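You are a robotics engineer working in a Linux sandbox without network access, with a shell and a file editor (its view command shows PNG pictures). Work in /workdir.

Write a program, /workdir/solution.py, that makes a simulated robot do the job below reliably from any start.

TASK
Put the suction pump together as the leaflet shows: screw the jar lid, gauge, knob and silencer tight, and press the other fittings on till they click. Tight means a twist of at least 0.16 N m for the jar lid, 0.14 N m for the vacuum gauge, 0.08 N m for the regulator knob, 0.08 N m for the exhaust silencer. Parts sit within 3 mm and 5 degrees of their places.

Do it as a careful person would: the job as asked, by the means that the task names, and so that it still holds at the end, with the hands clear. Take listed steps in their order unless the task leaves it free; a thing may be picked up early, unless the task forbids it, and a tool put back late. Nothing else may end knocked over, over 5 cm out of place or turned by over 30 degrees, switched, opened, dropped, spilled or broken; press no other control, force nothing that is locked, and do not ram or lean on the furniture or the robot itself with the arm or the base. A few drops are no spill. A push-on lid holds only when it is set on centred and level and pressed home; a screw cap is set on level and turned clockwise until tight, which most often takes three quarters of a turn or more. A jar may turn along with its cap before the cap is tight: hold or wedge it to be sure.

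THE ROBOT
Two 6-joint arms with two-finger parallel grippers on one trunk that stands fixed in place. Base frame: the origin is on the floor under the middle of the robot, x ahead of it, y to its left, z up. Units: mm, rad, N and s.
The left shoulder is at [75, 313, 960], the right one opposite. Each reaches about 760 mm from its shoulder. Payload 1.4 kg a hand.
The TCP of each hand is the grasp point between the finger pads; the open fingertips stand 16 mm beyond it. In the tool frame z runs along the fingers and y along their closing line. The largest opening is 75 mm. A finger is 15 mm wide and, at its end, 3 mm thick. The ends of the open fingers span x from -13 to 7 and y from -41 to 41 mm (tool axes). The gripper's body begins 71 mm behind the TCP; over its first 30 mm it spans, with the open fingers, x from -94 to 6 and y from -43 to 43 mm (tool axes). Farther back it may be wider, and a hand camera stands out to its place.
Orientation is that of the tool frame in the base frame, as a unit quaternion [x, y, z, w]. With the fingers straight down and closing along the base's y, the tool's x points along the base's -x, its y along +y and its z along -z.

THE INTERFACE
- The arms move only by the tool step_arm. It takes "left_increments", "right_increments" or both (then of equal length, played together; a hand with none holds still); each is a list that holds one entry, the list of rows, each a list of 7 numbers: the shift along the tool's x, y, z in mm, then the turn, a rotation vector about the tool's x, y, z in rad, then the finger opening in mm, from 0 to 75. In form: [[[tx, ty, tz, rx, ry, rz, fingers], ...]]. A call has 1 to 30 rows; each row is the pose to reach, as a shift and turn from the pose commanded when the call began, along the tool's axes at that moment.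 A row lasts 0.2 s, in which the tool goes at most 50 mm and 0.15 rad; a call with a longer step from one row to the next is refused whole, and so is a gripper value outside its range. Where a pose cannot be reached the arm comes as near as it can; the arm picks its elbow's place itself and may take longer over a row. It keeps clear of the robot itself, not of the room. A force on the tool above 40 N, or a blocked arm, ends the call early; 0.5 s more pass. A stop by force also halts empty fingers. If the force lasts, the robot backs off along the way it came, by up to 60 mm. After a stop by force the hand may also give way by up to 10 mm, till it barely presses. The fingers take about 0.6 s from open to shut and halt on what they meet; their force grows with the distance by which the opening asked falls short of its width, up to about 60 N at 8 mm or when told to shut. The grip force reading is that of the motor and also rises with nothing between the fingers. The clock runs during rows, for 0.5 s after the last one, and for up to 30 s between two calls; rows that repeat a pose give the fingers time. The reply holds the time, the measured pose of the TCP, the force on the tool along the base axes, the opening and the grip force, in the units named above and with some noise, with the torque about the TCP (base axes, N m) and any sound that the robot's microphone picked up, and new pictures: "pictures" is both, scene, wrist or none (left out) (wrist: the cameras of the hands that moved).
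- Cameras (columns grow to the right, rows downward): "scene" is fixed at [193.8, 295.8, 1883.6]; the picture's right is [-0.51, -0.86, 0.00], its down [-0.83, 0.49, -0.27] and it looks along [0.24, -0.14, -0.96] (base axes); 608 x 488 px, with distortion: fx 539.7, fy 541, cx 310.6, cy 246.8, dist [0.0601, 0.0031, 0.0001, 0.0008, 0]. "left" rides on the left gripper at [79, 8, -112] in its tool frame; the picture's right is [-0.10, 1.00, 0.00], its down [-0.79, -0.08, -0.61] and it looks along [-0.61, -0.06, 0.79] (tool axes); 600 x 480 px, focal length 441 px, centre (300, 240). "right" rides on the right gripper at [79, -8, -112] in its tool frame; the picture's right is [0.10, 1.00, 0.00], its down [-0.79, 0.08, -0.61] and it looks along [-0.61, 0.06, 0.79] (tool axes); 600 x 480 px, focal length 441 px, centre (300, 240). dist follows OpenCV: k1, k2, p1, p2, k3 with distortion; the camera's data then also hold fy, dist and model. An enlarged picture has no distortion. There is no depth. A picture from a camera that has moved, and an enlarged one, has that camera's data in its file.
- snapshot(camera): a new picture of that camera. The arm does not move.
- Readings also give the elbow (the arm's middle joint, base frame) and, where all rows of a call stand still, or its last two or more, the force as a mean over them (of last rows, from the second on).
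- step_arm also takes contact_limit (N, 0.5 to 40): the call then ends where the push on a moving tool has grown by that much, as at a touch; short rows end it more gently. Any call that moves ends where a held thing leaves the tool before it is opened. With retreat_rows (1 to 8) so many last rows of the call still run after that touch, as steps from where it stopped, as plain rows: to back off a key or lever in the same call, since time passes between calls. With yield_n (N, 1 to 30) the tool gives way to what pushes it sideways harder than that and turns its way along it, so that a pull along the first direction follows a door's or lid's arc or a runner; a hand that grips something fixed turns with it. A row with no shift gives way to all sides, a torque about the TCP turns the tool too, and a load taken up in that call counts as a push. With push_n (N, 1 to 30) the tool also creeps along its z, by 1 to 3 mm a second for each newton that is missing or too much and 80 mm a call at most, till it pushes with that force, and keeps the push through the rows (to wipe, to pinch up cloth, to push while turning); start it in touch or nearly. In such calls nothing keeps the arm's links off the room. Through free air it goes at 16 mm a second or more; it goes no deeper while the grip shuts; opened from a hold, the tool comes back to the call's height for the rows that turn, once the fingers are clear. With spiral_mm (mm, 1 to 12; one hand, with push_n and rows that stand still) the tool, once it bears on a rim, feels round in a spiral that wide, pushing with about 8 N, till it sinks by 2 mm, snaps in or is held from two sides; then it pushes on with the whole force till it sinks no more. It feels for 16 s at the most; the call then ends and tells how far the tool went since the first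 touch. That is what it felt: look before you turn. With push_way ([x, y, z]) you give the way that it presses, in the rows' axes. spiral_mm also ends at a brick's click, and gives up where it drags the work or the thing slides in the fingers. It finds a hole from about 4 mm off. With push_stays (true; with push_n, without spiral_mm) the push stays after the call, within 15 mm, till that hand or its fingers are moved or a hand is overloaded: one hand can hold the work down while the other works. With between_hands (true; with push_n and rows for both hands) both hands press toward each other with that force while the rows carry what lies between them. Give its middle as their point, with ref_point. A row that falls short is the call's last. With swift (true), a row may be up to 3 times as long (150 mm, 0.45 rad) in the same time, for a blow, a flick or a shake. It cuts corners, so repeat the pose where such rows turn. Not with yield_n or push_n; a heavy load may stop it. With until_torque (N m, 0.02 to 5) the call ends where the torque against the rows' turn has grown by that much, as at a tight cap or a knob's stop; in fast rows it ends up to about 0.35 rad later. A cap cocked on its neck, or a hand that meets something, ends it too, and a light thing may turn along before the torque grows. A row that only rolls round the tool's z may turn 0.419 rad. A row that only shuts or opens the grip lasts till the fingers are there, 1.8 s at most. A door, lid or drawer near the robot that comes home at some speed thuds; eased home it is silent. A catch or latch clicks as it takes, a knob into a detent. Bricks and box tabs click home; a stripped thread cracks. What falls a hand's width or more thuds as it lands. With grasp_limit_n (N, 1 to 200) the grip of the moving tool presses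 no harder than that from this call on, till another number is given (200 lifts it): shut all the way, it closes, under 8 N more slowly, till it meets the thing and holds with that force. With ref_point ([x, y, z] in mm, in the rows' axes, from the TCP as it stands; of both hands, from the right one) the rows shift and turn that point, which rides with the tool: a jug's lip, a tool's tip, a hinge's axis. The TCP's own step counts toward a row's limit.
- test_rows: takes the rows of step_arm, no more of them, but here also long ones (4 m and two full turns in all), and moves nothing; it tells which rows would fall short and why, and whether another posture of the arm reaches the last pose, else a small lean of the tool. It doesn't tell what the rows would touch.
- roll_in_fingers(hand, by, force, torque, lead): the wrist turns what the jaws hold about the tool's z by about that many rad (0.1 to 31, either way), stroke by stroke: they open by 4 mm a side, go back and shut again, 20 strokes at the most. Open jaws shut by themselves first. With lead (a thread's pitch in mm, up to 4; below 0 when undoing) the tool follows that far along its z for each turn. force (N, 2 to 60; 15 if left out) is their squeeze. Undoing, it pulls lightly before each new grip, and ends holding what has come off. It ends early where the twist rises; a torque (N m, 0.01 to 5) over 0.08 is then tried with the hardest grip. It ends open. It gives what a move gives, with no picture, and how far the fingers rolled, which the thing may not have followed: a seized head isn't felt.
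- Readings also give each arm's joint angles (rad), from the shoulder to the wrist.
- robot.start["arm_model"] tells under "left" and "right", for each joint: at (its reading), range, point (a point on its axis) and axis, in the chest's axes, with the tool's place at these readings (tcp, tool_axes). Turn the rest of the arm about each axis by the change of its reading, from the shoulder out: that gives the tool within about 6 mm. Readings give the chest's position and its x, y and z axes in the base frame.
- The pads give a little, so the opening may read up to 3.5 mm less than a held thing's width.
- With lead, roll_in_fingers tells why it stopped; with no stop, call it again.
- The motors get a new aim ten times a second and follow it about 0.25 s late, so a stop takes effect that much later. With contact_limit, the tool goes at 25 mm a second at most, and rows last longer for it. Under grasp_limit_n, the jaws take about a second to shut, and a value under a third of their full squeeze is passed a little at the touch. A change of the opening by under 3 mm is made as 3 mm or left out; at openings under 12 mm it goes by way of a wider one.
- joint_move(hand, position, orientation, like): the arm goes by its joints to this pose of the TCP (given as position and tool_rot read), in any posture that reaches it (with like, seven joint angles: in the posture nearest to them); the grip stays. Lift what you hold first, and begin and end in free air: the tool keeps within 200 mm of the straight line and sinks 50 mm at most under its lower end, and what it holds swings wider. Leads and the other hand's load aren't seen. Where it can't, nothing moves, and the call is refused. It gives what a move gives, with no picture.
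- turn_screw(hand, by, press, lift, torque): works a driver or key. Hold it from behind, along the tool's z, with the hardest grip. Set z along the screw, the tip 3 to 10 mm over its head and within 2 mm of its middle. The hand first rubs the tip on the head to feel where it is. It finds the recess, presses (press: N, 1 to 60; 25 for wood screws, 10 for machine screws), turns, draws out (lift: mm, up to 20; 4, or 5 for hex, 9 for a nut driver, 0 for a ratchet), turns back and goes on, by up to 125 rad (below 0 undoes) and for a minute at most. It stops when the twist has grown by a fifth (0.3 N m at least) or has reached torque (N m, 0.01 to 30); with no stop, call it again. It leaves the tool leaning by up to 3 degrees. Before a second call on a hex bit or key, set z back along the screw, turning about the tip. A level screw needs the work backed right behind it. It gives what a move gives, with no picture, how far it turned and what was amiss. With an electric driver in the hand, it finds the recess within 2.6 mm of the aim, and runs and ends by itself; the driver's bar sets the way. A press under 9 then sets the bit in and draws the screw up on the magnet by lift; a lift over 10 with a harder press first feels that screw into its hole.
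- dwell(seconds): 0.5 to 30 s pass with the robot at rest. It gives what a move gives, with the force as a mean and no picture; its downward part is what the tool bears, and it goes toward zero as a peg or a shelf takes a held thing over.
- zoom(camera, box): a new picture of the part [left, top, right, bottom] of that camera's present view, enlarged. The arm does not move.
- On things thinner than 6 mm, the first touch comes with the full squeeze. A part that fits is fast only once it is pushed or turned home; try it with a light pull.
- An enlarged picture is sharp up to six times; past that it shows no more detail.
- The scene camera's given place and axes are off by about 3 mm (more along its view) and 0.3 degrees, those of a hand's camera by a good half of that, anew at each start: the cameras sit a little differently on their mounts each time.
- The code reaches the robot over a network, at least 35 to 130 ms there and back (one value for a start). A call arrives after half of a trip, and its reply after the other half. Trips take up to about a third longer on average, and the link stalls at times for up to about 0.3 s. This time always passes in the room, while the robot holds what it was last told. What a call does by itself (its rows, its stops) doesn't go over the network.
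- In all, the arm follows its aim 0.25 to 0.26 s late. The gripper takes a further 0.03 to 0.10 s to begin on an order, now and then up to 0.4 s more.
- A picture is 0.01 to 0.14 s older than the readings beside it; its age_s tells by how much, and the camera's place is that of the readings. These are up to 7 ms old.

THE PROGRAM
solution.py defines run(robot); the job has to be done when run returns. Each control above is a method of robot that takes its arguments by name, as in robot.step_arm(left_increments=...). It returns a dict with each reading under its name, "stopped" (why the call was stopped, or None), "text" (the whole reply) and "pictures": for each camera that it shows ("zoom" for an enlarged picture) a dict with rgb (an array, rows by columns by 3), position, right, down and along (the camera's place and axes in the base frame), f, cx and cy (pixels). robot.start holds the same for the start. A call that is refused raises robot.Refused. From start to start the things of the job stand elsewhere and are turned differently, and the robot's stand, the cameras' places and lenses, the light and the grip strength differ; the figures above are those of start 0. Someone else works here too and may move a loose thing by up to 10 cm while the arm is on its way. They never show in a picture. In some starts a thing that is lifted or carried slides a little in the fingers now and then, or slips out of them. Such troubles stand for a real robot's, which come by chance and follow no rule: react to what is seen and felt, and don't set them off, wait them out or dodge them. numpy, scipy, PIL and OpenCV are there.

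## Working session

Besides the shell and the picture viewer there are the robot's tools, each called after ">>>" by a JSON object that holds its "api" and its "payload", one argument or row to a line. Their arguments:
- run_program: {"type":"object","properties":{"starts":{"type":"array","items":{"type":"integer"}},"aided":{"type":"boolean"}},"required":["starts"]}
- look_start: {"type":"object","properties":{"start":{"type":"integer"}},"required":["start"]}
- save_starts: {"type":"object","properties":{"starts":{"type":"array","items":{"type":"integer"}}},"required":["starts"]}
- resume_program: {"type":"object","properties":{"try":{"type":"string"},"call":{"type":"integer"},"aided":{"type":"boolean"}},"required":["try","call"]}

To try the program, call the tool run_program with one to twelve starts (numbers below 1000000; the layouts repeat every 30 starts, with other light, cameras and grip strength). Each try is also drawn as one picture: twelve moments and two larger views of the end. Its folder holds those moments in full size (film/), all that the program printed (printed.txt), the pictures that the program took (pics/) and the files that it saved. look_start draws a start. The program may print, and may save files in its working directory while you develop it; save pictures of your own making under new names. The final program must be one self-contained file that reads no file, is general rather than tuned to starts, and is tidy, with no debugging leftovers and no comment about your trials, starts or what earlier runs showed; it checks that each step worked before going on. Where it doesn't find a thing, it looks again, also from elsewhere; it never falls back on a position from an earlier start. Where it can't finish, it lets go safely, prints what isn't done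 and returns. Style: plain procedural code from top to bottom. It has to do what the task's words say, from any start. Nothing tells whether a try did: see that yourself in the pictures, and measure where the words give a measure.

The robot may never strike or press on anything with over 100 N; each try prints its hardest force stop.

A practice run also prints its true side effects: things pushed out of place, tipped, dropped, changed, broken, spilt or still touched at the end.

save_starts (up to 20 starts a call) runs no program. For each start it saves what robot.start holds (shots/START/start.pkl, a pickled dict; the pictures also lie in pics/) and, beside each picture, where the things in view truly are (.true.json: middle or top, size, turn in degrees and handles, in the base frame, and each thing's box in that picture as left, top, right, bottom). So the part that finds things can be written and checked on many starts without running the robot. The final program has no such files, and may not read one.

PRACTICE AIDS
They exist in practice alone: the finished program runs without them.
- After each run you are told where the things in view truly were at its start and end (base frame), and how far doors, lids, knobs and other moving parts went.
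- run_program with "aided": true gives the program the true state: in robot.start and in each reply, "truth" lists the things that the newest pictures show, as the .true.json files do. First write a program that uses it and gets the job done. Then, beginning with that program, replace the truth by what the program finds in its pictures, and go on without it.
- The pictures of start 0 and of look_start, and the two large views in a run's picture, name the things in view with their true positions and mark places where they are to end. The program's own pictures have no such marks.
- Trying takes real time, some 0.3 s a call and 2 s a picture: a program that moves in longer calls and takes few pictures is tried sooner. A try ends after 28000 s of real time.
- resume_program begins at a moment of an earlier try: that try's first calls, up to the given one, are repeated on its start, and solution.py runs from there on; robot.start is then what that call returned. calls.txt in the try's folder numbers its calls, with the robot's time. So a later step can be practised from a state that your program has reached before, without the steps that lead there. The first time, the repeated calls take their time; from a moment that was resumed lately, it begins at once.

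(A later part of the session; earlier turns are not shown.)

```bash
cd /workdir && cat src/c_vision.py
```

```text
# ---------------------------------------------------------------- what is known about the scene

world = {}
arms = {}

# Each arm's calibration: its joints' offsets, play and sag, the camera's place on the hand, the arm's on the trunk.
OFFSET, PLAY, SAG, MOUNT, ROOT = (slice(6 * k, 6 * k + 6) for k in range(5))
CALIBRATION_SPREAD = np.array([0.006, 0.015, 0.02, 0.06, 0.04, 0.06,
                               0.002, 0.002, 0.002, 0.002, 0.002, 0.002,
                               1e-6, 0.003, 0.004, 0.012, 0.012, 0.003,
                               2.5, 2.5, 2.5, 0.003, 0.003, 0.003,
                               12, 6, 4, 0.005, 0.012, 1e-6])
JOINT_SPREAD = np.array([0.003, 0.002, 0.002, 0.003, 0.003, 0.004])


def root_error(hand):
    root = pose(None, shoulder(hand))
    return nudged(root, arms[hand]["calibration"][ROOT]) @ inverse(root)


def mount(hand):
    return nudged(CAMERA_MOUNT[hand], arms[hand]["calibration"][MOUNT])


def weight_levers(hand, q):
    """The lever of the gripper's weight about each joint, in metres."""
    T, hinges, axes = chain(hand, q)
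    return -np.cross(axes, hinges[5] + 60 * T[:3, 2] - hinges)[:, 2] / 1000


def joint_error(state):
    """True less read joint angles, for an arm as it stands or as it stood for a picture."""
    calibration = arms[state["hand"]]["calibration"]
    return calibration[OFFSET] + calibration[PLAY] * state["lag"] + calibration[SAG] * state["levers"] + state["error"]


def tool_pose(state):
    return root_error(state["hand"]) @ forward(state["hand"], state["q"] + joint_error(state))


def camera_pose(state):
    return tool_pose(state) @ mount(state["hand"])


def put(name, T, parent=None):
    """Notes a thing's pose in the base frame, or in the frame of the hand or thing that carries it."""
    world["things"][name] = {"pose": T, "parent": parent}


def parent_of(name):
    return world["things"][name]["parent"] if name in world["things"] else None


def pose_of(name, view=None):
    if name is None:
        return np.eye(4)
    if name in HANDS:
        return tool_pose(view if view is not None and view["hand"] == name else arms[name])
    return pose_of(parent_of(name), view) @ world["things"][name]["pose"]


def middle_of(name):
    return apply(pose_of(name), SHAPES[name]["middle"])


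def pass_to(name, parent):
    put(name, inverse(pose_of(parent)) @ pose_of(name), parent)


def floor_height(points):
    """The height of the table, tray floor or pump under each point."""
    height = np.full(np.shape(points)[:-1], TABLE_Z)
    for name, k in (("jar tray", 0), ("jar tray", 3), ("fittings tray", 0), ("pump", 0), ("pump", 1)):
        if name in world["things"]:
            box = SHAPES[name]["bulk"][k]
            over = (np.abs(apply(inverse(pose_of(name)), points) - box[:3])[..., :2] < box[3:5]).all(-1)
            height = np.where(over, TABLE_Z + box[2] + box[5], height)
    return height


# ---------------------------------------------------------------- pictures and outlines


def colour_features(rgb):
    logs = np.log(rgb + 12)
    return np.stack([logs[..., 0] - logs[..., 1], logs[..., 2] - logs[..., 1], logs.mean(-1)], -1)


def likeness(features, colour, slack):
    """How well balanced pixel colours suit a colour class, from 0 to 1."""
    model = COLOURS[colour].astype(np.float32)
    return 1 / (1 + (((features - model[..., :3]) ** 2 / (model[..., 3:] ** 2 + slack ** 2)).sum(-1) / 9) ** 2)


def project(view, points):
    return points[..., :2] / np.maximum(points[..., 2:], 1) * view["f"] + view["c"]


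def pixels_of(view, points):
    """Where points of the base frame show in a view."""
    return project(view, apply(inverse(camera_pose(view)), points))


def sample(layer, uv, outside=0):
    """Values of a picture-sized layer at the nearest pixels."""
    u, v = np.rint(uv[..., 0]).astype(int), np.rint(uv[..., 1]).astype(int)
    rows, columns = layer.shape[:2]
    inside = (u >= 3) & (v >= 3) & (u < columns - 3) & (v < rows - 3)
    return np.where(inside, layer[np.clip(v, 0, rows - 1), np.clip(u, 0, columns - 1)], outside)


def make_view(hand, picture):
    arm = arms[hand]
    view = {key: np.copy(arm[key]) for key in ("q", "lag", "levers")}
    view.update(hand=hand, error=np.zeros(6), f=picture["f"], c=np.array([picture["cx"], picture["cy"]]) - 0.5,
                fingers=hand_shape(max(arm["opening"], 0)),
                image=cv2.GaussianBlur(picture["rgb"].astype(np.float32), (0, 0), 0.7) * arm["gain"])
    hidden = np.zeros(view["image"].shape[:2], np.uint8)
    for quad in project(view, apply(inverse(mount(hand)), view["fingers"]["quads"])):
        cv2.fillPoly(hidden, [np.rint(quad).astype(np.int32)], 1)
    view["clear"] = cv2.dilate(hidden, np.ones((9, 9), np.uint8)) == 0
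    return view


def copies(views):
    """The views again, for a fit that is to leave their cameras' places as they are."""
    return [{**view, "error": view["error"].copy()} for view in views]


def balance_colours(hand, views):
    """Scales a camera's colours so that the lit table reads as a neutral 100."""
    grid = np.stack(np.meshgrid(np.arange(320, 720, 8), np.arange(-500, 600, 8), [TABLE_Z]), -1).reshape(-1, 3)
    pixels = []
    for view in views:
        uv = pixels_of(view, grid)
        u, v = np.rint(uv[sample(view["clear"], uv, False)]).astype(int).T
        pixels.append(view["image"][v, u])
    pixels = np.concatenate(pixels)
    features = colour_features(pixels)
    kept = (np.abs(features[:, :2]).max(1) < 0.28) & (features[:, 2] > np.percentile(features[:, 2], 40))
    for reach in (0.1, 0.06, 0.04):
        kept &= np.linalg.norm(features[:, :2] - np.median(features[kept, :2], 0), axis=1) < reach
    gain = (100 / np.percentile(pixels[kept], 60, axis=0)).astype(np.float32)
    arms[hand]["gain"] = arms[hand]["gain"] * gain
    for view in views:
        view["image"] *= gain


def solids_in(view, without=()):
    """The known things as (shape, pose) in a view's camera frame."""
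    to_camera = inverse(camera_pose(view))
    solids = [(SHAPES[name], to_camera @ pose_of(name, view)) for name in world["things"] if name not in without]
    other = OTHER[view["hand"]]
    return solids + ([(hand_shape(arms[other]["opening"]), to_camera @ pose_of(other))] if held_by(other) else [])


def cast(solids, rays):
    """Depth, colour class and surface normal of what each ray meets first; near ties go to the first solid."""
    depth, colour, normal = np.full(len(rays), 1e9), np.full(len(rays), BARE), np.zeros((len(rays), 3))
    directions = unit(rays)
    for number, (solid, T) in enumerate(solids):
        near = np.flatnonzero(np.linalg.norm(np.cross(directions, apply(T, solid["middle"])), axis=1) < solid["radius"])
        if not len(near):
            continue
        quads, normals = apply(T, solid["quads"]), solid["normals"] @ T[:3, :3].T
        planes = (normals * quads[:, 0]).sum(1)
        for first, last in solid["groups"]:
            corners, chosen = quads[first:last].reshape(-1, 3), near
            if corners[:, 2].min() > 5:
                flat = corners[:, :2] / corners[:, 2:]
                chosen = near[((rays[near, :2] >= flat.min(0)) & (rays[near, :2] <= flat.max(0))).all(1)]
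            if not len(chosen):
                continue
            faces = first + np.flatnonzero(planes[first:last] < 0)
            sides = np.cross(quads[faces], np.roll(quads[faces], -1, 1))
            within = rays[chosen] @ sides[:, 0].T <= 1e-9
            for k in (1, 2, 3):
                within &= rays[chosen] @ sides[:, k].T <= 1e-9
            ray, face = np.nonzero(within)
            ray, face = chosen[ray], faces[face]
            reach = planes[face] / ((normals[face] * rays[ray]).sum(1) - 1e-12) + 2.5 * (number > 0)
            order = np.argsort(-reach)
            order = order[(reach[order] > 5) & (reach[order] < depth[ray[order]])]
            ray, face = ray[order], face[order]
            depth[ray], colour[ray], normal[ray] = reach[order], solid["colour"][face], normals[face]
    return depth, colour, normal


def outline(view, solid, T, others, spacing=3.0, masked=True):
    """Points on the visible edges of a shape at pose T in the camera frame, with the colours on their two sides."""
    facing = ((inverse(T)[:3, 3] - solid["quads"][:, 0]) * solid["normals"]).sum(1) > 0
    first, second = facing[solid["faces"]].T
    a, b = apply(T, solid["a"]), apply(T, solid["b"])
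    edge = np.flatnonzero(((first != second) | (first & second & solid["sharp"])) & (a[:, 2] > 20) & (b[:, 2] > 20))
    along = project(view, b[edge]) - project(view, a[edge])
    spans = np.minimum(np.linalg.norm(along, axis=1), 1500) + 1e-9
    ends = np.cumsum(spans)
    marks = np.arange(spacing / 2, spans.sum() - 1e-6, spacing)
    k = np.searchsorted(ends, marks)
    edge, share = edge[k], 1 - (ends[k] - marks) / spans[k]
    points = a[edge] + (b[edge] - a[edge]) * share[:, None]
    line = {"edge": edge, "share": share, "points": points, "uv": project(view, points),
            "out": unit(along[k, ::-1] * (-1, 1)) * np.where(first[edge], 1, -1)[:, None],
            "face": np.where(first[edge], solid["faces"][edge, 0], solid["faces"][edge, 1])}
    kept = sample(view["clear"] | (not masked), line["uv"], False)
    line = {key: value[kept] for key, value in line.items()}
    rays = line["points"] / line["points"][:, 2:]
    rays[:, :2] += line["out"] * 1e-5
    depth, line["outer"], normal = cast([(solid, T)] + others, rays)
    line["inner"] = solid["colour"][line["face"]]
    up = camera_pose(view)[2, :3]
    slope = np.where(depth < 1e9, normal @ up, 1) - solid["normals"][line["face"]] @ T[:3, :3].T @ up
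    kept = (depth > line["points"][:, 2] - 0.5) & ((line["inner"] != line["outer"]) | (np.abs(slope) > 0.5))
    return {key: value[kept] for key, value in line.items()}


def edge_candidates(view, line, reach):
    """Offsets of picture edges across each outline point, weighted by contrast and by the colours beside them."""
    steps = np.arange(-reach - 3, reach + 4)
    profile = 0
    for aside in (-1.3, 0, 1.3):
        uv = (line["uv"] + aside * line["out"][:, ::-1] * (1, -1))[:, None] + line["out"][:, None] * steps[:, None]
        profile = profile + cv2.remap(view["image"], uv.astype(np.float32), None, cv2.INTER_LINEAR,
                                      borderMode=cv2.BORDER_REPLICATE) / 3
    slope = np.linalg.norm(profile[:, 3:-1] - profile[:, 1:-3], axis=2)
    before, here, after = slope[:, :-2], slope[:, 1:-1], slope[:, 2:]
    peak = (here >= before) & (here > after)
    offsets = steps[3:-3] + np.where(peak, (before - after) / (2 * (before + after - 2 * here) - 1e-9), 0)
    contrast = here / (profile[:, 3:-3].mean(2) + 20)
    features = colour_features(profile)
    inner, outer = (likeness(features, line[side][:, None], 0.025) for side in ("inner", "outer"))
    suits = np.maximum(inner[:, :-6], inner[:, 1:-5]) * (0.3 + 0.7 * np.maximum(outer[:, 5:-1], outer[:, 6:]))
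    return offsets, peak * suits * contrast ** 3 / (contrast ** 3 + 0.11 ** 3)


# ---------------------------------------------------------------- fitting shapes to pictures

RESTING = (100, 100, 0.3, 0.004, 0.004, 1.0)
LEANING = (10, 10, 2, 0.04, 0.04, 0.3)
TUMBLED = (10, 10, 10, 0.3, 0.3, 0.5)
STANDING = (30, 30, 0.05, 0.0002, 0.0002, 0.1)
SETTLED = (2.0, 2.0, 0.05, 0.0002, 0.0002, 0.015)
FIXED = (0.01, 0.01, 0.01, 0.0001, 0.0001, 0.0001)
WIDEST = (40, 24, 15, 9, 5, 3, 1.6, 1)
WIDE, MEDIUM, NARROW = WIDEST[1:], WIDEST[3:], WIDEST[5:]
SCATTERED = (16, 1.6, 1)


def leverage(points, pulls, axes, origin):
    """How the edge offsets change with a shift along given axes and a turn about them at an origin."""
    return np.c_[pulls @ axes, np.cross(points - origin, pulls) @ axes]


def sensitivities(view, name, line, calibrate):
    """For each unknown that moves this outline in this view, how it does so."""
    hand, camera, inside = view["hand"], camera_pose(view), line["points"]
    pulls = np.c_[line["out"], -(line["out"] * inside[:, :2]).sum(1) / inside[:, 2]] * view["f"] / inside[:, 2:]
    points, pulls = apply(camera, inside), pulls @ camera[:3, :3].T
    effects = {}
    while name in world["things"]:
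        effects[name] = leverage(points, pulls, pose_of(parent_of(name), view)[:3, :3],
                                 apply(pose_of(name, view), SHAPES[name]["middle"]))
        name = parent_of(name)
    _, hinges, axes = chain(hand, view["q"] + joint_error(view))
    levers = points[:, None] - apply(root_error(hand), hinges)
    joints = -(np.cross(levers, pulls[:, None]) * axes).sum(2) * (name != hand)
    effects[id(view["error"])] = joints
    if calibrate:
        effects[hand] = np.c_[joints, joints * view["lag"], joints * view["levers"],
                              -leverage(points, pulls, tool_pose(view)[:3, :3], camera[:3, 3]),
                              -leverage(points, pulls, np.eye(3), shoulder(hand)) * (name != hand)]
    return effects


def edge_pulls(block, step, blur):
    """How strongly each picture edge draws the points of an outline, once the unknowns have changed by a step."""
    moved = block["effect"] @ step[block["slot"]]
    return block["weights"] * np.exp(-0.5 * ((block["offsets"] - moved[:, None]) / blur) ** 2)


def improved(blocks, stiffness, present, step, blurs):
    """The step of the unknowns that the edges draw toward, from a first guess."""
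    for blur in blurs:
        normal, right = np.diag(stiffness), -stiffness * present
        for block in blocks:
            slot, effect, pulls = block["slot"], block["effect"], edge_pulls(block, step, blur)
            total = pulls.sum(1) + 1e-9
            trust = total / (total + 0.2) / (1 + 0.5 * blur ** 2)
            normal[np.ix_(slot, slot)] += effect.T @ (effect * trust[:, None])
            right[slot] += effect.T @ (trust * (pulls * block["offsets"]).sum(1) / total)
        step = np.linalg.solve(normal, right)
    return step


def best_step(blocks, stiffness, present):
    """Improves the most promising of many random steps, so that a shadow's edge isn't taken for a thing's."""
    steps = 2 * world["random"].normal(size=(3000, len(present))) / np.sqrt(stiffness) - present
    promise = 0
    for block in blocks:
        response = np.log(0.03 + cv2.GaussianBlur(block["weights"], (17, 1), 2.5))
        width = response.shape[1]
        moved = np.rint(block["effect"] @ steps[:, block["slot"]].T).astype(int) + width // 2
        promise += np.take_along_axis(response, np.clip(moved, 0, width - 1), 1).sum(0)
    promising = steps[np.argsort(-promise)[:120]]
    steps = [improved(blocks, stiffness, present, step, (3, 3, 2, 2, 1.6, 1.6, 1, 1)) for step in promising]
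    steps += [improved(blocks, stiffness, present, 0 * present, np.repeat(WIDEST[k:], 4)) for k in (2, 3, 4, 5)]
    merits = [sum(np.log(0.2 + edge_pulls(block, step, 1).max(1)).sum() for block in blocks) for step in steps]
    return steps[np.argmax(merits - 0.4 * (present + steps) ** 2 @ stiffness)]


def fit(views, spreads, blurs=MEDIUM, calibrate=False, steady=False):
    """Moves the named things, each within its spread, and the cameras until outlines and pictures agree.

    Returns for each thing the share of its outline that the pictures bear out, and the number of points in view.
    """
    if not views:
        return {name: (0, 0) for name in spreads}
    priors = {**spreads, **{id(view["error"]): JOINT_SPREAD / (8 if steady else 1) for view in views}}
    values = {**{name: np.zeros(6) for name in spreads}, **{id(view["error"]): view["error"] for view in views}}
    if calibrate:
        priors.update({hand: CALIBRATION_SPREAD for hand in HANDS})
        values.update({hand: arms[hand]["calibration"] for hand in HANDS})
    ends = np.cumsum([len(spread) for spread in priors.values()])
    slots = {key: np.arange(end - len(priors[key]), end) for key, end in zip(priors, ends)}
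    stiffness = 1 / np.concatenate(list(priors.values())) ** 2
    begun = {name: world["things"][name]["pose"] @ pose(None, SHAPES[name]["middle"]) for name in spreads}
    origin = np.concatenate([values[key] for key in priors]) * steady
    for blur in blurs:
        blocks = []
        for view in views:
            to_camera = inverse(camera_pose(view))
            lines = {name: outline(view, SHAPES[name], to_camera @ pose_of(name, view), solids_in(view, [name]),
                                   3 if name in PARTS else 5 + blur / 2) for name in spreads}
            if calibrate:
                line = outline(view, view["fingers"], inverse(mount(view["hand"])), [], 8, masked=False)
                tips = (apply(mount(view["hand"]), line["points"])[:, 2] > -30) & (line["outer"] != BLACK)
                lines[view["hand"]] = {key: value[tips] for key, value in line.items()}
            for name, line in lines.items():
                if len(line["uv"]) > 3:
                    effects = sensitivities(view, name, line, calibrate)
                    effects = {key: effect for key, effect in effects.items() if key in slots}
                    reach = int(2.2 * (min(blur, 4) if name in HANDS else blur) + 2)
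                    offsets, weights = edge_candidates(view, line, reach)
                    blocks.append({"name": name, "slot": np.concatenate([slots[key] for key in effects]),
                                   "effect": np.hstack(list(effects.values())), "offsets": offsets, "weights": weights})
        present = np.concatenate([values[key] for key in priors]) - origin
        if blocks and blur == SCATTERED[0]:
            step = best_step(blocks, stiffness, present)
        else:
            step = improved(blocks, stiffness, present, 0 * present, [blur] * 5)
        for key, slot in slots.items():
            values[key] += step[slot]
        for name, T in begun.items():
            moved = nudged(T, values[name])
            if name in PARTS and not KINDS[name]["period"]:
                moved[:3, :3] = T[:3, :3] if name == "ball" else swing(T[:3, 2], moved[:3, 2]) @ T[:3, :3]
            world["things"][name]["pose"] = moved @ pose(None, -SHAPES[name]["middle"])
    pulls = [(block["name"], edge_pulls(block, step, blur).max(1)) for block in blocks]
    support = {name: np.concatenate([[]] + [borne for each, borne in pulls if each == name]) for name in spreads}
    return {name: (borne.sum() / (len(borne) + 3), len(borne)) for name, borne in support.items()}


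# ---------------------------------------------------------------- searching for things


def unclaimed(view, without):
    """The pixels that neither the fingers nor known things cover."""
    mask = view["clear"].astype(np.uint8)
    for solid, T in solids_in(view, without):
        for first, last in solid["groups"]:
            corners = apply(T, solid["quads"][first:last, 0])
            if corners[:, 2].min() > 20:
                cv2.fillConvexPoly(mask, cv2.convexHull(np.rint(project(view, corners)).astype(np.int32)), 0)
    return mask


def evidence(view, name):
    """For each colour of a thing, a picture that is positive where it shows, negative where not and 0 where hidden."""
    features = colour_features(cv2.GaussianBlur(view["image"], (0, 0), 1.2))
    open_to_view = unclaimed(view, TRAYS + (name,))
    ground = {colour: likeness(features, colour, 0.004) for colour in (BARE, TEAL)}
    layers = {}
    for colour in set(SHAPES[name]["colour"]):
        own = likeness(features, colour, 0.004)
        rival = sum(value for other, value in ground.items() if other != colour)
        layers[colour] = (own / (own + rival + 0.2) - 0.42) * open_to_view
    return layers


def work_area(points, border):
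    """Whether points lie among the trays and the pump, or within a border beside or behind them."""
    corners = np.concatenate([apply(pose_of(name), SHAPES[name]["corners"]) for name in LANDMARKS])[:, :2]
    ways = circle(1, 48)[:, :2]
    limits = (corners @ ways.T).max(0) + border * np.clip(1.2 + ways[:, 0], 0, 1)
    inside = (points[..., :2] @ ways.T < limits).all(-1)
    if "leaflet" in world["things"]:
        local = apply(inverse(pose_of("leaflet")), points)
        inside &= (np.abs(local[..., 0]) > 215) | (local[..., 1] < -100)
    return inside


def resting_pose(name, R, place):
    """A thing's pose when it lies turned by R with its middle over a place."""
    solid = SHAPES[name]
    height = floor_height(np.r_[place[:2], 0]) - (solid["corners"] @ R[2]).min() if name in PARTS else TABLE_Z
    return pose(R, np.r_[place[:2] - (R @ solid["middle"])[:2], height])


def telling_colour(name, R):
    """The first of a thing's telling colours that shows from above when it is turned by R."""
    solid = SHAPES[name]
    upward = solid["normals"] @ R[2]
    return max(KINDS[name]["colours"], key=lambda colour: upward[solid["colour"] == colour].max() > 0.3)


def coverage(view, layers, name, T, shifts):
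    """For each shift of a thing from pose T, how much more its colours show within its outline than around it."""
    solid, to_camera = SHAPES[name], inverse(camera_pose(view))
    middle = apply(to_camera @ T, solid["middle"])
    span = np.linspace(-1.1, 1.1, 19) * solid["radius"] / middle[2]
    rays = np.stack(np.meshgrid(span, span, [0]), -1).reshape(-1, 3) + middle / middle[2]
    depth, colour, _ = cast([(solid, to_camera @ T)], rays)
    around = colour == BARE
    uv = project(view, rays * np.where(around, middle[2], depth)[:, None] + (shifts @ to_camera[:3, :3].T)[:, None])
    within = sum(sample(layer, uv[:, colour == c]).sum(1) for c, layer in layers.items())
    beside = sample(layers[telling_colour(name, T[:3, :3])], uv[:, around][:, ::3]).mean(1)
    return within - 0.5 * (~around).sum() * beside


def best_views(views, point, count):
    """The nearest views in which a point is not behind the fingers."""
    seen = [(view, apply(inverse(camera_pose(view)), point)) for view in views]
    seen = [(view, inside) for view, inside in seen
            if inside[2] > 50 and sample(view["clear"], project(view, inside), False)]
    return [view for view, inside in sorted(seen, key=lambda item: length(item[1]))[:count]]


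def guesses(name, views):
    """Likely poses of a thing, best first, from where its colours lie in the views."""
    solid, kind = SHAPES[name], KINDS[name]
    layers = {id(view): evidence(view, name) for view in views}
    cells = np.stack(np.meshgrid(np.arange(130, 900, 5.0), np.arange(-620, 760, 5.0), [0]), -1)[:, :, 0]
    floor, allowed = (floor_height(cells), work_area(cells, 130)) if name in PARTS else (TABLE_Z, 1)
    span = np.linspace(-1, 1, 13) * (6 + 0.4 * solid["radius"])
    shifts = np.stack(np.meshgrid(span, span, [0]), -1).reshape(-1, 3)
    found = []
    for R in kind["rests"]:
        colour = telling_colour(name, R)
        core = R @ solid["quads"][solid["colour"] == colour].mean((0, 1))
        cells[..., 2] = floor + core[2] - (solid["corners"] @ R[2]).min()
        votes = [sample(layers[id(view)][colour], pixels_of(view, cells)) for view in views]
        votes = (np.sum(votes, 0) - 0.4) / (np.count_nonzero(votes, 0) + 1)
        votes = np.maximum(votes + 0.25, 0) ** 2
        spot, around = (cv2.GaussianBlur(votes, (0, 0), solid["radius"] / k) for k in (14, 5))
        votes = (spot - 0.7 * around) * allowed
        period = 2 * np.pi if R[2, 2] < 0.999 else kind["period"]
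        yaws = np.linspace(0, period, int(period * min(solid["radius"], 70) / 12) + 1, endpoint=False)
        for _ in range(5 if colour == WHITE else 3):
            if votes.max() < 0.002:
                break
            peak = cells.reshape(-1, 3)[votes.argmax()].copy()
            taken = np.linalg.norm((cells - peak)[..., :2], axis=2) < solid["radius"] + 10
            votes[taken | (votes < votes.max() / 8)] = 0
            near = best_views(views, peak, 4 if name in PARTS else 12)
            trials = [resting_pose(name, spin @ R, peak - spin @ (core - R @ solid["middle"])) for spin in rot_z(yaws)]
            scores = np.array([sum((coverage(view, layers[id(view)], name, T, shifts) for view in near),
                                   np.zeros(len(shifts))) for T in trials]) / (len(near) + 1)
            best = scores.max(1)
            tops = np.flatnonzero((best >= np.roll(best, 1)) & (best >= np.roll(best, -1)) & (best > 0))
            for k in tops[np.argsort(-best[tops])[:2]]:
                found.append((best[k], shifted(trials[k], shifts[scores[k].argmax()])))
    found.sort(key=lambda item: -item[0])
    return [T for score, T in found if score > 0.25 * found[0][0]]


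def best_of(name, poses, views, spread, blurs):
    """Fits a thing from each of several poses and keeps the best result. Returns how well that fits."""
    parent, results = parent_of(name), []
    for T in poses:
        put(name, inverse(pose_of(parent)) @ T, parent)
        share = fit(copies(views), {name: spread}, blurs, steady=True)[name][0]
        results.append((share, world["things"][name]["pose"]))
    share, T = max(results, key=lambda result: result[0])
    put(name, T, parent)
    return share


def locate(name, views):
    """Fits a loose part from about the right pose; it leans only if that fits better. Returns how well it fits."""
    views = copies(best_views(views, middle_of(name), 4))
    share, count = fit(views, {name: RESTING}, steady=True)[name]
    resting = pose_of(name)
    leaning = fit(views, {name: LEANING}, NARROW, steady=True)[name][0] if len(views) > 1 and share > 0.15 else 0
    if leaning < share + (0 if name in ("pipe", "handle") else 0.12):
        put(name, resting)
    return max(share, leaning) * count / (count + 10)


def find(name, views):
    """Searches the views for a loose part that stands or lies flat, and notes it. Returns whether it was found."""
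    world["things"].pop(name, None)
    results = []
    for T in guesses(name, views)[:12]:
        put(name, T)
        share = locate(name, views)
        T = world["things"].pop(name)["pose"]
        if clearance(np.c_[[apply(T, SHAPES[name]["middle"])], 0], TRAYS) > 5:
            results.append((share, T))
        if len(results) > 2 and max(share for share, _ in results) > KINDS[name]["proof"] + 0.15:
            break
    share, T = max(results, key=lambda item: item[0], default=(0, None))
    if share > KINDS[name]["proof"]:
        put(name, T)
    return name in world["things"]
```

```bash
cd /workdir && cat src/b_shapes.py | head -260; cat dev/lidv.py; cat dev/lidt.py; cat dev/ey2.py
```

```text
# ---------------------------------------------------------------- shapes of the things

TABLE_Z = 740.0
(BARE, TEAL, CREAM, DARK, BLUE, BRASS, WHITE, GREY, GLASS, RED, ORANGE, YELLOW, GREEN, PURPLE, SKY, BRONZE, STEEL,
 BLACK, CASE, SLATE) = range(20)


def loft(rings, colours):
    """A skin of quads over successive rings of points, with one colour or one for each band."""
    rings = np.array(rings, float)
    count, n = rings.shape[:2]
    beside = np.roll(rings, -1, 1)
    quads = np.stack([rings[:-1], beside[:-1], beside[1:], rings[1:]], 2).reshape(-1, 4, 3)
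    normals = unit(np.cross(quads[:, 2] - quads[:, 0], quads[:, 3] - quads[:, 1]))
    colour = np.repeat(np.broadcast_to(colours, count - 1), n)
    index = np.arange(len(quads)).reshape(count - 1, n)
    faces = np.vstack([np.c_[index[1:].ravel(), index[:-1].ravel()],
                       np.c_[np.roll(index, 1, 1).ravel(), index.ravel()]])
    sharp = ((normals[faces[:, 0]] * normals[faces[:, 1]]).sum(1) < 0.88) | (colour[faces[:, 0]] != colour[faces[:, 1]])
    return {"quads": quads, "normals": normals, "colour": colour, "faces": faces, "sharp": sharp,
            "a": np.vstack([rings[1:-1].reshape(-1, 3), rings[:-1].reshape(-1, 3)]),
            "b": np.vstack([beside[1:-1].reshape(-1, 3), rings[1:].reshape(-1, 3)])}


def circle(radius, n):
    t = np.arange(n) * 2 * np.pi / n
    return (1 + (np.pi / n) ** 2 / 3) * radius * np.c_[np.cos(t), np.sin(t), np.zeros(n)]


def lathe(profile, colours, at=(0, 0, 0), turn=None):
    """A round body from (radius, height) pairs, listed upward along its outside."""
    n = 32 if max(r for r, _ in profile) > 11 else 20
    return loft([apply(pose(turn, at), circle(r, n) + (0, 0, z)) for r, z in profile], colours)


def slab(half_x, half_y, corner, profile, colours, at=(0, 0, 0), turn=None):
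    """A box with rounded corners from (inset, height) pairs; an inset of None closes a face."""
    n = 6 if corner else 1
    t = (np.arange(4)[:, None] * np.pi / 2 + np.linspace(0, np.pi / 2, n)).ravel()
    signs = np.repeat([[1, 1], [-1, 1], [-1, -1], [1, -1]], n, 0)
    rings = []
    for inset, z in profile:
        xy = np.zeros((4 * n, 2))
        if inset is not None:
            r = max(corner - inset, 0) if corner else 0
            xy = signs * (half_x - inset - r, half_y - inset - r) + r * np.c_[np.cos(t), np.sin(t)]
        rings.append(apply(pose(turn, at), np.c_[xy, np.full(4 * n, z)]))
    return loft(rings, colours)


def socket(outer, mouth, bore, height, colour, at):
    return lathe([(bore, 0), (outer, 0), (outer, height), (mouth, height), (bore, height - mouth + bore - 0.1),
                  (bore, 0), (outer, 0)], colour, at)


def peg(radius, height, colour, at):
    return lathe([(0, 0), (radius, 0), (radius, height - 1.8), (radius - 1.3, height), (0, height)], colour, at)


def drum(radius, low, high, x=0, y=0):
    """An upright cylinder for clearance tests: middle, half sizes and corner radius."""
    return (x, y, (low + high) / 2, radius, radius, (high - low) / 2, radius)


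def block(half_x, half_y, low, high, x=0, y=0, corner=0):
    return (x, y, (low + high) / 2, half_x, half_y, (high - low) / 2, corner)


def shape(lofts, bulk):
    """The lofts are what cameras see of a thing, the bulk is what hands keep clear of."""
    starts = np.cumsum([0] + [len(piece["quads"]) for piece in lofts])
    whole = {key: np.concatenate([piece[key] for piece in lofts]) for key in lofts[0]}
    whole["faces"] = np.concatenate([piece["faces"] + start for piece, start in zip(lofts, starts)])
    corners = np.unique(whole["quads"].reshape(-1, 3).round(2), axis=0)
    middle = (corners.min(0) + corners.max(0)) / 2
    whole.update(groups=list(zip(starts[:-1], starts[1:])), bulk=np.array(bulk, float), corners=corners, middle=middle,
                 radius=np.linalg.norm(corners - middle, axis=1).max())
    return whole


BASE, DECK = 20.3, 103.8
POCKET, HOLSTER_SOCKET, FILTER_PORT = (-87.8, 0.0, BASE), (-111.8, 54.0, BASE), (-4.8, 0.0, DECK)
KNOB_STUD, GAUGE_STUD, SILENCER_STUD = (38.1, -50.0, DECK), (102.0, -42.0, DECK), (108.0, 24.0, DECK)
HANDLE_SOCKETS, PUMP_BALANCE = ((3.2, 59.9, DECK), (87.1, 59.9, DECK)), (40.0, 0.0, 0.0)


def pump_shape():
    housing = [(None, BASE), (0, BASE), (0, DECK - 4), (3.3, DECK), (None, DECK)]
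    lofts = [slab(134.8, 74.8, 13, [(None, 4.5), (0, 4.5), (0, 18), (2, BASE), (None, BASE)], DARK),
             slab(86.4, 74, 13, housing, CREAM, (47.5, 0, 0)),
             slab(32.3, 32.3, 0, [(3.9, 0), (0, 0), (0, 34.7), (1, 34.7), (3.9, 31.7), (3.9, 0), (0, 0)], DARK, POCKET),
             socket(15.8, 14.8, 12.2, 24.7, DARK, HOLSTER_SOCKET), socket(10.7, 8.6, 6.2, 12.2, BLUE, FILTER_PORT),
             peg(3.9, 11.4, BRASS, KNOB_STUD), peg(6.1, 11.4, BRASS, GAUGE_STUD), peg(5, 11.4, BRASS, SILENCER_STUD)]
    lofts += [socket(9.2, 8.4, 5.8, 15.1, DARK, at) for at in HANDLE_SOCKETS]
    bulk = [block(135, 75, 0, 21, corner=13), block(86.5, 74, 0, DECK, 47.6, 0, 13),
            block(32.3, 32.3, 0, 55, *POCKET[:2]), drum(16, 0, 45, *HOLSTER_SOCKET[:2]),
            drum(10.7, 90, 116, *FILTER_PORT[:2]), drum(4, 90, 114.5, *KNOB_STUD[:2]),
            drum(6, 90, 114.5, *GAUGE_STUD[:2]), drum(5, 90, 114.5, *SILENCER_STUD[:2])]
    return shape(lofts, bulk + [drum(9.2, 90, 119, *at[:2]) for at in HANDLE_SOCKETS])


def tray_shape(sockets, pegs):
    rim = [(None, 0), (0.2, 0), (0, 11.7), (3.7, 11.7), (4, 6), (4.5, 5), (5.5, 4.3), (7, 4), (None, 4)]
    lofts = [slab(130, 150, 12.8, rim, TEAL)]
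    lofts += [socket(r, r - 2.4, r - 2.8, h, TEAL, (x, y, 4)) for x, y, r, h in sockets]
    lofts += [peg(r, h, TEAL, (x, y, 4)) for x, y, r, h in pegs]
    bulk = [block(130, 150, -20, 4, corner=12)] + [drum(r, 0, 4 + h, x, y) for x, y, r, h in sockets + pegs]
    bulk += [block(2, 150, 0, 12, s * 128, 0) for s in (-1, 1)] + [block(130, 2, 0, 12, 0, s * 148) for s in (-1, 1)]
    return shape(lofts, bulk)


def pipe_shape(bend=9.5, tube=5.9):
    stations = [(0, -41.5, 20)]
    for side, angles in ((-1, np.linspace(0, np.pi / 2, 6)), (1, np.linspace(np.pi / 2, np.pi, 6))):
        stations += [(a, side * (41.5 - bend) - bend * np.cos(a), 47.2 - tube - bend + bend * np.sin(a))
                     for a in angles]
    stations.append((np.pi, 41.5, 20))
    lofts = [loft([apply(pose(rot_y(a), (x, 0, z)), circle(tube, 16)) for a, x, z in stations], SKY)]
    for x, r, bore, colour in ((-41.5, 7.7, 4.2, BLUE), (41.5, 9, 5.7, WHITE)):
        lofts.append(lathe([(0, 14), (bore, 14), (bore, 2.5), (r - 1, 0), (r, 0), (r, 17), (tube + 0.3, 20), (0, 20)],
                           colour, (x, 0, 0)))
    return shape(lofts, [block(45, 6, 36, 48, corner=6), drum(7.7, 0, 19, -41.5), drum(9.2, 0, 19, 41.5),
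                         drum(6, 0, 41, -41.5), drum(6, 0, 41, 41.5)])


def handle_shape():
    bar = [(None, 51), (3, 51), (0.9, 51.9), (0, 54), (0, 62), (0.9, 64.1), (3, 65), (None, 65)]
    leg = [(0, 0), (4.3, 0), (5.4, 1.8), (5.4, 15.7), (7.9, 15.7), (7.9, 51)]
    lofts = [slab(50.9, 8.8, 3, bar, SLATE)] + [lathe(leg, SLATE, (x, 0, 0)) for x in (-42, 42)]
    bulk = [block(51, 9, 51, 65, corner=3)] + [drum(r, low, 55, x) for x in (-42, 42) for r, low in ((5.5, 0), (8, 15))]
    return shape(lofts, bulk)


SHAPES = {
    "pump": pump_shape(),
    "jar tray": tray_shape([(85, 90, 16, 20), (85, -5, 8, 4)],
                           [(0, -5, 19, 10), (0, -5, 12, 18), (60.3, -95, 3.2, 12)]),
    "fittings tray": tray_shape([(-87, 100, 9.5, 15.5), (-3, 100, 9.5, 15.5), (85, 100, 7.3, 39.5), (-85, 5, 10.4, 14)],
                                [(-70.3, -100, 3.2, 14), (12.9, -100, 4.3, 14)]),
    "leaflet": shape([slab(210, 2, 0, [(None, 0), (0, 0), (0, 318), (None, 318)], WHITE, (0, -94, 2), rot_x(-0.61))],
                     [block(210, 97 - 0.35 * z, z, z + 53, 0, 0.35 * z) for z in range(0, 265, 53)]),
    "jar": shape([slab(28, 28, 0, [(None, 0), (0, 0), (0, 84), (None, 84)], GLASS),
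                  lathe([(20.5, 84), (24, 84), (24, 99.3), (22, 99.3), (20.5, 98), (20.5, 84)], GLASS)],
                 [block(28, 28, 0, 84), drum(24, 70, 100)]),
    "cage": shape([lathe([(0, 0), (11, 0), (12, 1.5), (12, 30), (17, 30), (19.5, 33), (19.5, 36), (24, 36), (24, 38),
                          (12, 38), (11.9, 48), (10.5, 48), (9, 45), (9, 3), (0, 3)], WHITE)],
                  [drum(12, 0, 48), drum(19.5, 30, 38), drum(24, 36, 38)]),
    "ball": shape([lathe([(7.9 * np.sin(a), 8 - 7.9 * np.cos(a)) for a in np.linspace(0, np.pi, 13)], RED)],
                  [drum(8, 1, 15)]),
    "gasket": shape([lathe([(14, 0), (23.8, 0), (23.8, 5), (14, 5), (14, 0), (23.8, 0)], ORANGE)], [drum(24, 0, 5)]),
    "lid": shape([lathe([(0, 22), (24.5, 22), (24.5, 2.5), (27, 0), (29, 0), (29, 24), (27.4, 26.3), (0, 26.3)], BLUE),
                  peg(4, 13.3, WHITE, (0, 0, 26.3)), peg(4, 13.3, WHITE, (0, -20.3, 26.3))],
                 [drum(29, 0, 26), drum(4, 20, 40), drum(4, 20, 40, 0, -20)]),
    "silencer": shape([lathe([(0, 11), (5.2, 11), (5.2, 2.5), (8, 0), (10.5, 0), (10.5, 11.7), (11, 11.7), (12.5, 13.5),
                              (12.5, 36), (9.6, 40), (0, 40)], [STEEL] * 5 + [BRONZE] * 5)],
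                      [drum(10.5, 0, 20), drum(12.5, 13, 40)]),
    "knob": shape([lathe([(0, 11), (4.2, 11), (4.2, 2.5), (7, 0), (9.7, 0), (9.7, 12), (12, 12), (14, 14), (14, 25.2),
                          (12, 28), (0, 28)], GREEN)],
                  [drum(10, 0, 20), drum(14, 12, 28)]),
    "gauge": shape([lathe([(0, 11), (6.3, 11), (6.3, 2.5), (9, 0), (11.4, 0), (11.4, 12), (19, 12), (21.8, 14.5),
                           (21.8, 28.6), (20.7, 30), (19.6, 30), (0, 30)], [BRASS] * 5 + [CASE] * 5 + [WHITE])],
                   [drum(11.4, 0, 20), drum(22, 13, 30)]),
    "elbow": shape([lathe([(0, 14), (4.2, 14), (4.2, 2.5), (6.3, 0), (7, 0), (7, 23.5), (5.3, 26), (0, 26)], YELLOW),
                    lathe([(4.5, 4), (4.5, 12), (3, 20), (0, 20)], YELLOW, (0, 0, 19.7), rot_x(np.pi / 2))],
                   [drum(7, 0, 26), block(4.5, 10, 14.5, 23.5, 0, -10)]),
    "filter": shape([lathe([(0, 0), (4.7, 0), (5.9, 1.8), (5.9, 12), (22, 16.5), (22, 19.5), (22, 23.7), (22, 26.5),
                            (7, 32), (5.4, 32), (5.4, 44), (4.2, 46), (0, 46)], [WHITE] * 5 + [GREEN] + [WHITE] * 6)],
                    [drum(5.9, 0, 46), drum(14, 14, 29.5), drum(22, 16.5, 26.5)]),
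    "holster": shape([lathe([(0, 0), (10.5, 0), (11.9, 1.5), (11.9, 85), (10.4, 85), (8.6, 82.5), (8.6, 4), (0, 4)],
                            [GREY] * 6 + [BLACK])], [drum(12, 0, 85)]),
    "pipe": pipe_shape(),
    "wand": shape([lathe([(0, 0), (2.5, 0), (3.3, 2), (3.3, 62), (7.4, 72), (7.4, 120), (3.9, 124), (2.8, 138),
                          (0, 138)], PURPLE)],
                  [drum(3.5, 0, 138), drum(7.5, 67, 122)]),
    "handle": handle_shape(),
}
TRAYS = ("jar tray", "fittings tray")
LANDMARKS = ("pump",) + TRAYS
LEAFLET_STEPS = (("jar",), ("cage",), ("ball",), ("gasket",), ("lid",), ("silencer", "knob", "gauge"),
                 ("elbow", "filter"), ("holster", "pipe"), ("wand", "handle"))
PARTS = sum(LEAFLET_STEPS, ())


def kind(colours, fold, proof, leans=()):
    """A thing's telling colours, its symmetry (0 if round), how much outline proves it, and how it may lie."""
    rests = [np.eye(3)] + [rot_about(np.radians((*lean, 0))) for lean in leans]
    period = 2 * np.pi / fold if fold else 0
    return {"colours": np.atleast_1d(colours), "period": period, "rests": rests, "proof": proof}


KINDS = {
    "pump": kind(CREAM, 1, 0.4),
    "jar tray": kind(TEAL, 2, 0.2),
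    "fittings tray": kind(TEAL, 2, 0.2),
    "jar": kind(GLASS, 4, 0.3, ((90, 0),)),
    "cage": kind(WHITE, 0, 0.36, ((71, 0), (138, 0), (180, 0))),
    "ball": kind(RED, 0, 0.25),
    "gasket": kind(ORANGE, 0, 0.25),
    "lid": kind(BLUE, 1, 0.3, ((90, 0), (-152, 0), (0, 152), (0, -152))),
    "silencer": kind(BRONZE, 0, 0.25, ((90, 0), (180, 0))),
    "knob": kind(GREEN, 0, 0.3, ((73, 0), (90, 0), (180, 0))),
    "gauge": kind((WHITE, BRASS), 0, 0.28, ((54, 0), (90, 0), (180, 0))),
    "elbow": kind(YELLOW, 1, 0.3, ((18, 88), (18, -88), (180, 0))),
    "filter": kind(WHITE, 0, 0.27, ((45, 0), (132, 0))),
    "holster": kind(GREY, 0, 0.36, ((90, 0),)),
    "pipe": kind(SKY, 1, 0.32, ((96, 0), (-96, 0))),
    "wand": kind(PURPLE, 0, 0.3, ((90, 0),)),
    "handle": kind(SLATE, 2, 0.32, ((88, 0), (180, 0))),
}

# Sections of a finger from root to tip: place along the tool's z, front and back along its x, inner and outer face.
FINGER = ((-61, 7.4, -100, 3, 24), (-49, 7.4, -100, 3, 21.5), (-39, 7.4, -68, 2.5, 16.6), (-17.3, 7.9, -35, 0.7, 6.85),
          (11.7, 6.7, -9, -0.1, 1.95), (14.0, 6.7, -4.5, -0.1, 0.9))
CAMERA_MOUNT = {hand: pose(rot_z(SIDE[hand] * 0.0975) @ rot_y(-0.6585) @ rot_z(np.pi / 2), (78, SIDE[hand] * 7.6, -112))
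                for hand in HANDS}


def hand_shape(opening):
    lofts = [slab(52, 80, 0, [(None, -88), (0, -88), (0, -71), (None, -71)], BLACK, (-44, 0, 0))]
    for s in (-1, 1):
        rings = []
        for z, front, back, inner, outer in FINGER:
            low, high = sorted((s * (opening / 2 + inner), s * (opening / 2 + outer)))
            rings.append([(front, high, z), (back, high, z), (back, low, z), (front, low, z)])
        lofts.append(loft([[np.mean(rings[0], 0)] * 4] + rings + [[np.mean(rings[-1], 0)] * 4], BLACK))
        slide_at = (-44 + s * 25, s * (opening / 2 - 6), 0)
        lofts.append(slab(26, 32, 0, [(None, -72), (0, -72), (0, -62), (None, -62)], BLACK, slide_at))
    return shape(lofts, [])
"""lidv.py RUN...: replay the lid's finishing from the logs, save the inspection views"""
exec(open('/workdir/dev/h.py').read())
class Replay:
    Refused=KeyError
    def __init__(s,D,L,n): s.D,s.L,s.n=D,L,n
    def __getattr__(s,name):
        def call(**kw):
            s.n+=1;nm,_,r=s.L[s.n];assert nm==name,(nm,name,s.n)
            if name=='snapshot': r['pictures'][kw['camera']]['rgb']=np.array(Image.open(f'{s.D}/snap_{s.n}.png'))
            return r
        return call
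import copy
_settle=settle
class Done(Exception): pass
def settle(views,moved):
    _settle(views,moved);OUT.append(views);raise Done
for run in sys.argv[1:]:
  for D in sorted(glob.glob(f'/workdir/runs/{run}_*')):
    M,L=pickle.load(open(D+'/log.pkl','rb'))
    n=int([l for l in open(D+'/o.txt') if '== lid jar' in l][-1].split('#')[1].split()[0])
    (w,a),_,tr=pickle.load(open(f'{D}/cp_{n}.pkl','rb'));world.update(w);arms.update(a);R=world['robot']=Replay(D,L,n);OUT=[]
    try: advance('lid')
    except Done: pass
    for m in range(n,R.n+1):
        for t in L[m][2].get('truth',[]): tr[t['name']]=t
    end=[t['yaw'] for m in L for t in L[m][2].get('truth',[]) if t['name']=='jar lid'][-1]
    del world['robot'];pickle.dump((world,arms,OUT[0],tr,end),open(f'/tmp/lid_{D[-3:]}.pkl','wb'))
exec(open('/workdir/dev/h.py').read())
E={}
for p in sorted(glob.glob('/tmp/lid_*.pkl')):
    w,a,views,tr,end=pickle.load(open(p,'rb'));world.update(w);arms.update(a);name='lid'
    err=lambda n:np.degrees(wrapped(heading(pose_of(n))-heading(pose_of('pump'))-np.radians(tr['jar lid']['yaw']-tr['pump unit']['yaw'])))
    best_of(name, seat_poses(name), views, TURNING, NARROW)
    e=err('lid');T=pose_of('lid');angles=np.linspace(-.3,.3,201)
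    for rad,z in ((4.5,38.5),(5.5,38.5),(6,36)):
        top=apply(T,np.vstack([circle(r,24) for r in np.linspace(1,rad,8)])+z*UP)
        oth=top+(rot_z(angles)@T[:3,:3]@(0,-20.3,0))[:,None]
        A=np.array([sample(v['image'][...,0],pixels_of(v,oth)) for v in views]);B=np.array([sample(v['image'][...,0],pixels_of(v,top)) for v in views])[:,None]
        ssd=((A-B)**2).mean(-1);sad=np.abs(A-B).mean(-1)
        for k,c in dict(ssd=ssd,sad=sad,log=np.log(ssd+1),inv=-1/(sad+1),var=np.log((A-B).var(-1)+1)).items(): E.setdefault((rad,k),[]).append(e+np.degrees(angles[c.sum(0).argmin()]))
        if rad==5.5: print(p[-7:-4],'%.1f'%e,np.round(e+np.degrees(angles[ssd.argmin(1)]),1),end=' | ')
print()
for k,v in E.items(): print(k,'%.2f %.2f %.1f'%(np.mean(v),np.std(v),np.abs(v).max()),end=' | ')
"""ey2.py RUN...: believed minus true yaw of lid and elbow at acceptance, and the later drift"""
exec(open('/workdir/dev/h.py').read())
rows=[]
for run in sys.argv[1:]:
  for D in sorted(glob.glob(f'/workdir/runs/{run}_*')):
    if not os.path.exists(D+'/log.pkl'): continue
    M,L=pickle.load(open(D+'/log.pkl','rb'))
    for n in sorted(int(p.split('_')[-1][:-4]) for p in glob.glob(D+'/cp_*.pkl')):
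        (w,a),_,tr=pickle.load(open(f'{D}/cp_{n}.pkl','rb'))
        if 'elbow' in w['fitted']: break
    world.update(w);arms.update(a)
    ys={k:[] for k in ('jar lid','patient elbow','pump unit')}
    for m,(nm,kw,r) in L.items():
        for t in r.get('truth',[]):
            if t['name'] in ys: ys[t['name']].append((m,t['yaw']))
    at=lambda k,m:[y for j,y in ys[k] if j<=m][-1]
    W=lambda x:(x+180)%360-180
    h=lambda k:np.degrees(heading(pose_of(k)))
    p=W(h('pump')-at('pump unit',n))
    rows.append([W(h('lid')-at('jar lid',n)-p),W(h('elbow')-at('patient elbow',n)-p),W(h('elbow')-h('lid')),at('patient elbow',n)-at('jar lid',n),at('patient elbow',9999)-at('jar lid',9999)])
    if abs(rows[-1][4])>=2 or rows[-1][3]!=rows[-1][4]: print(D[-12:],n,np.round(rows[-1],1))
r=np.array(rows);r=np.c_[r,r[:,2]-r[:,3]];print('lid err, elbow err, believed, true, final, askew err');print(len(r),r.mean(0),r.std(0))
```

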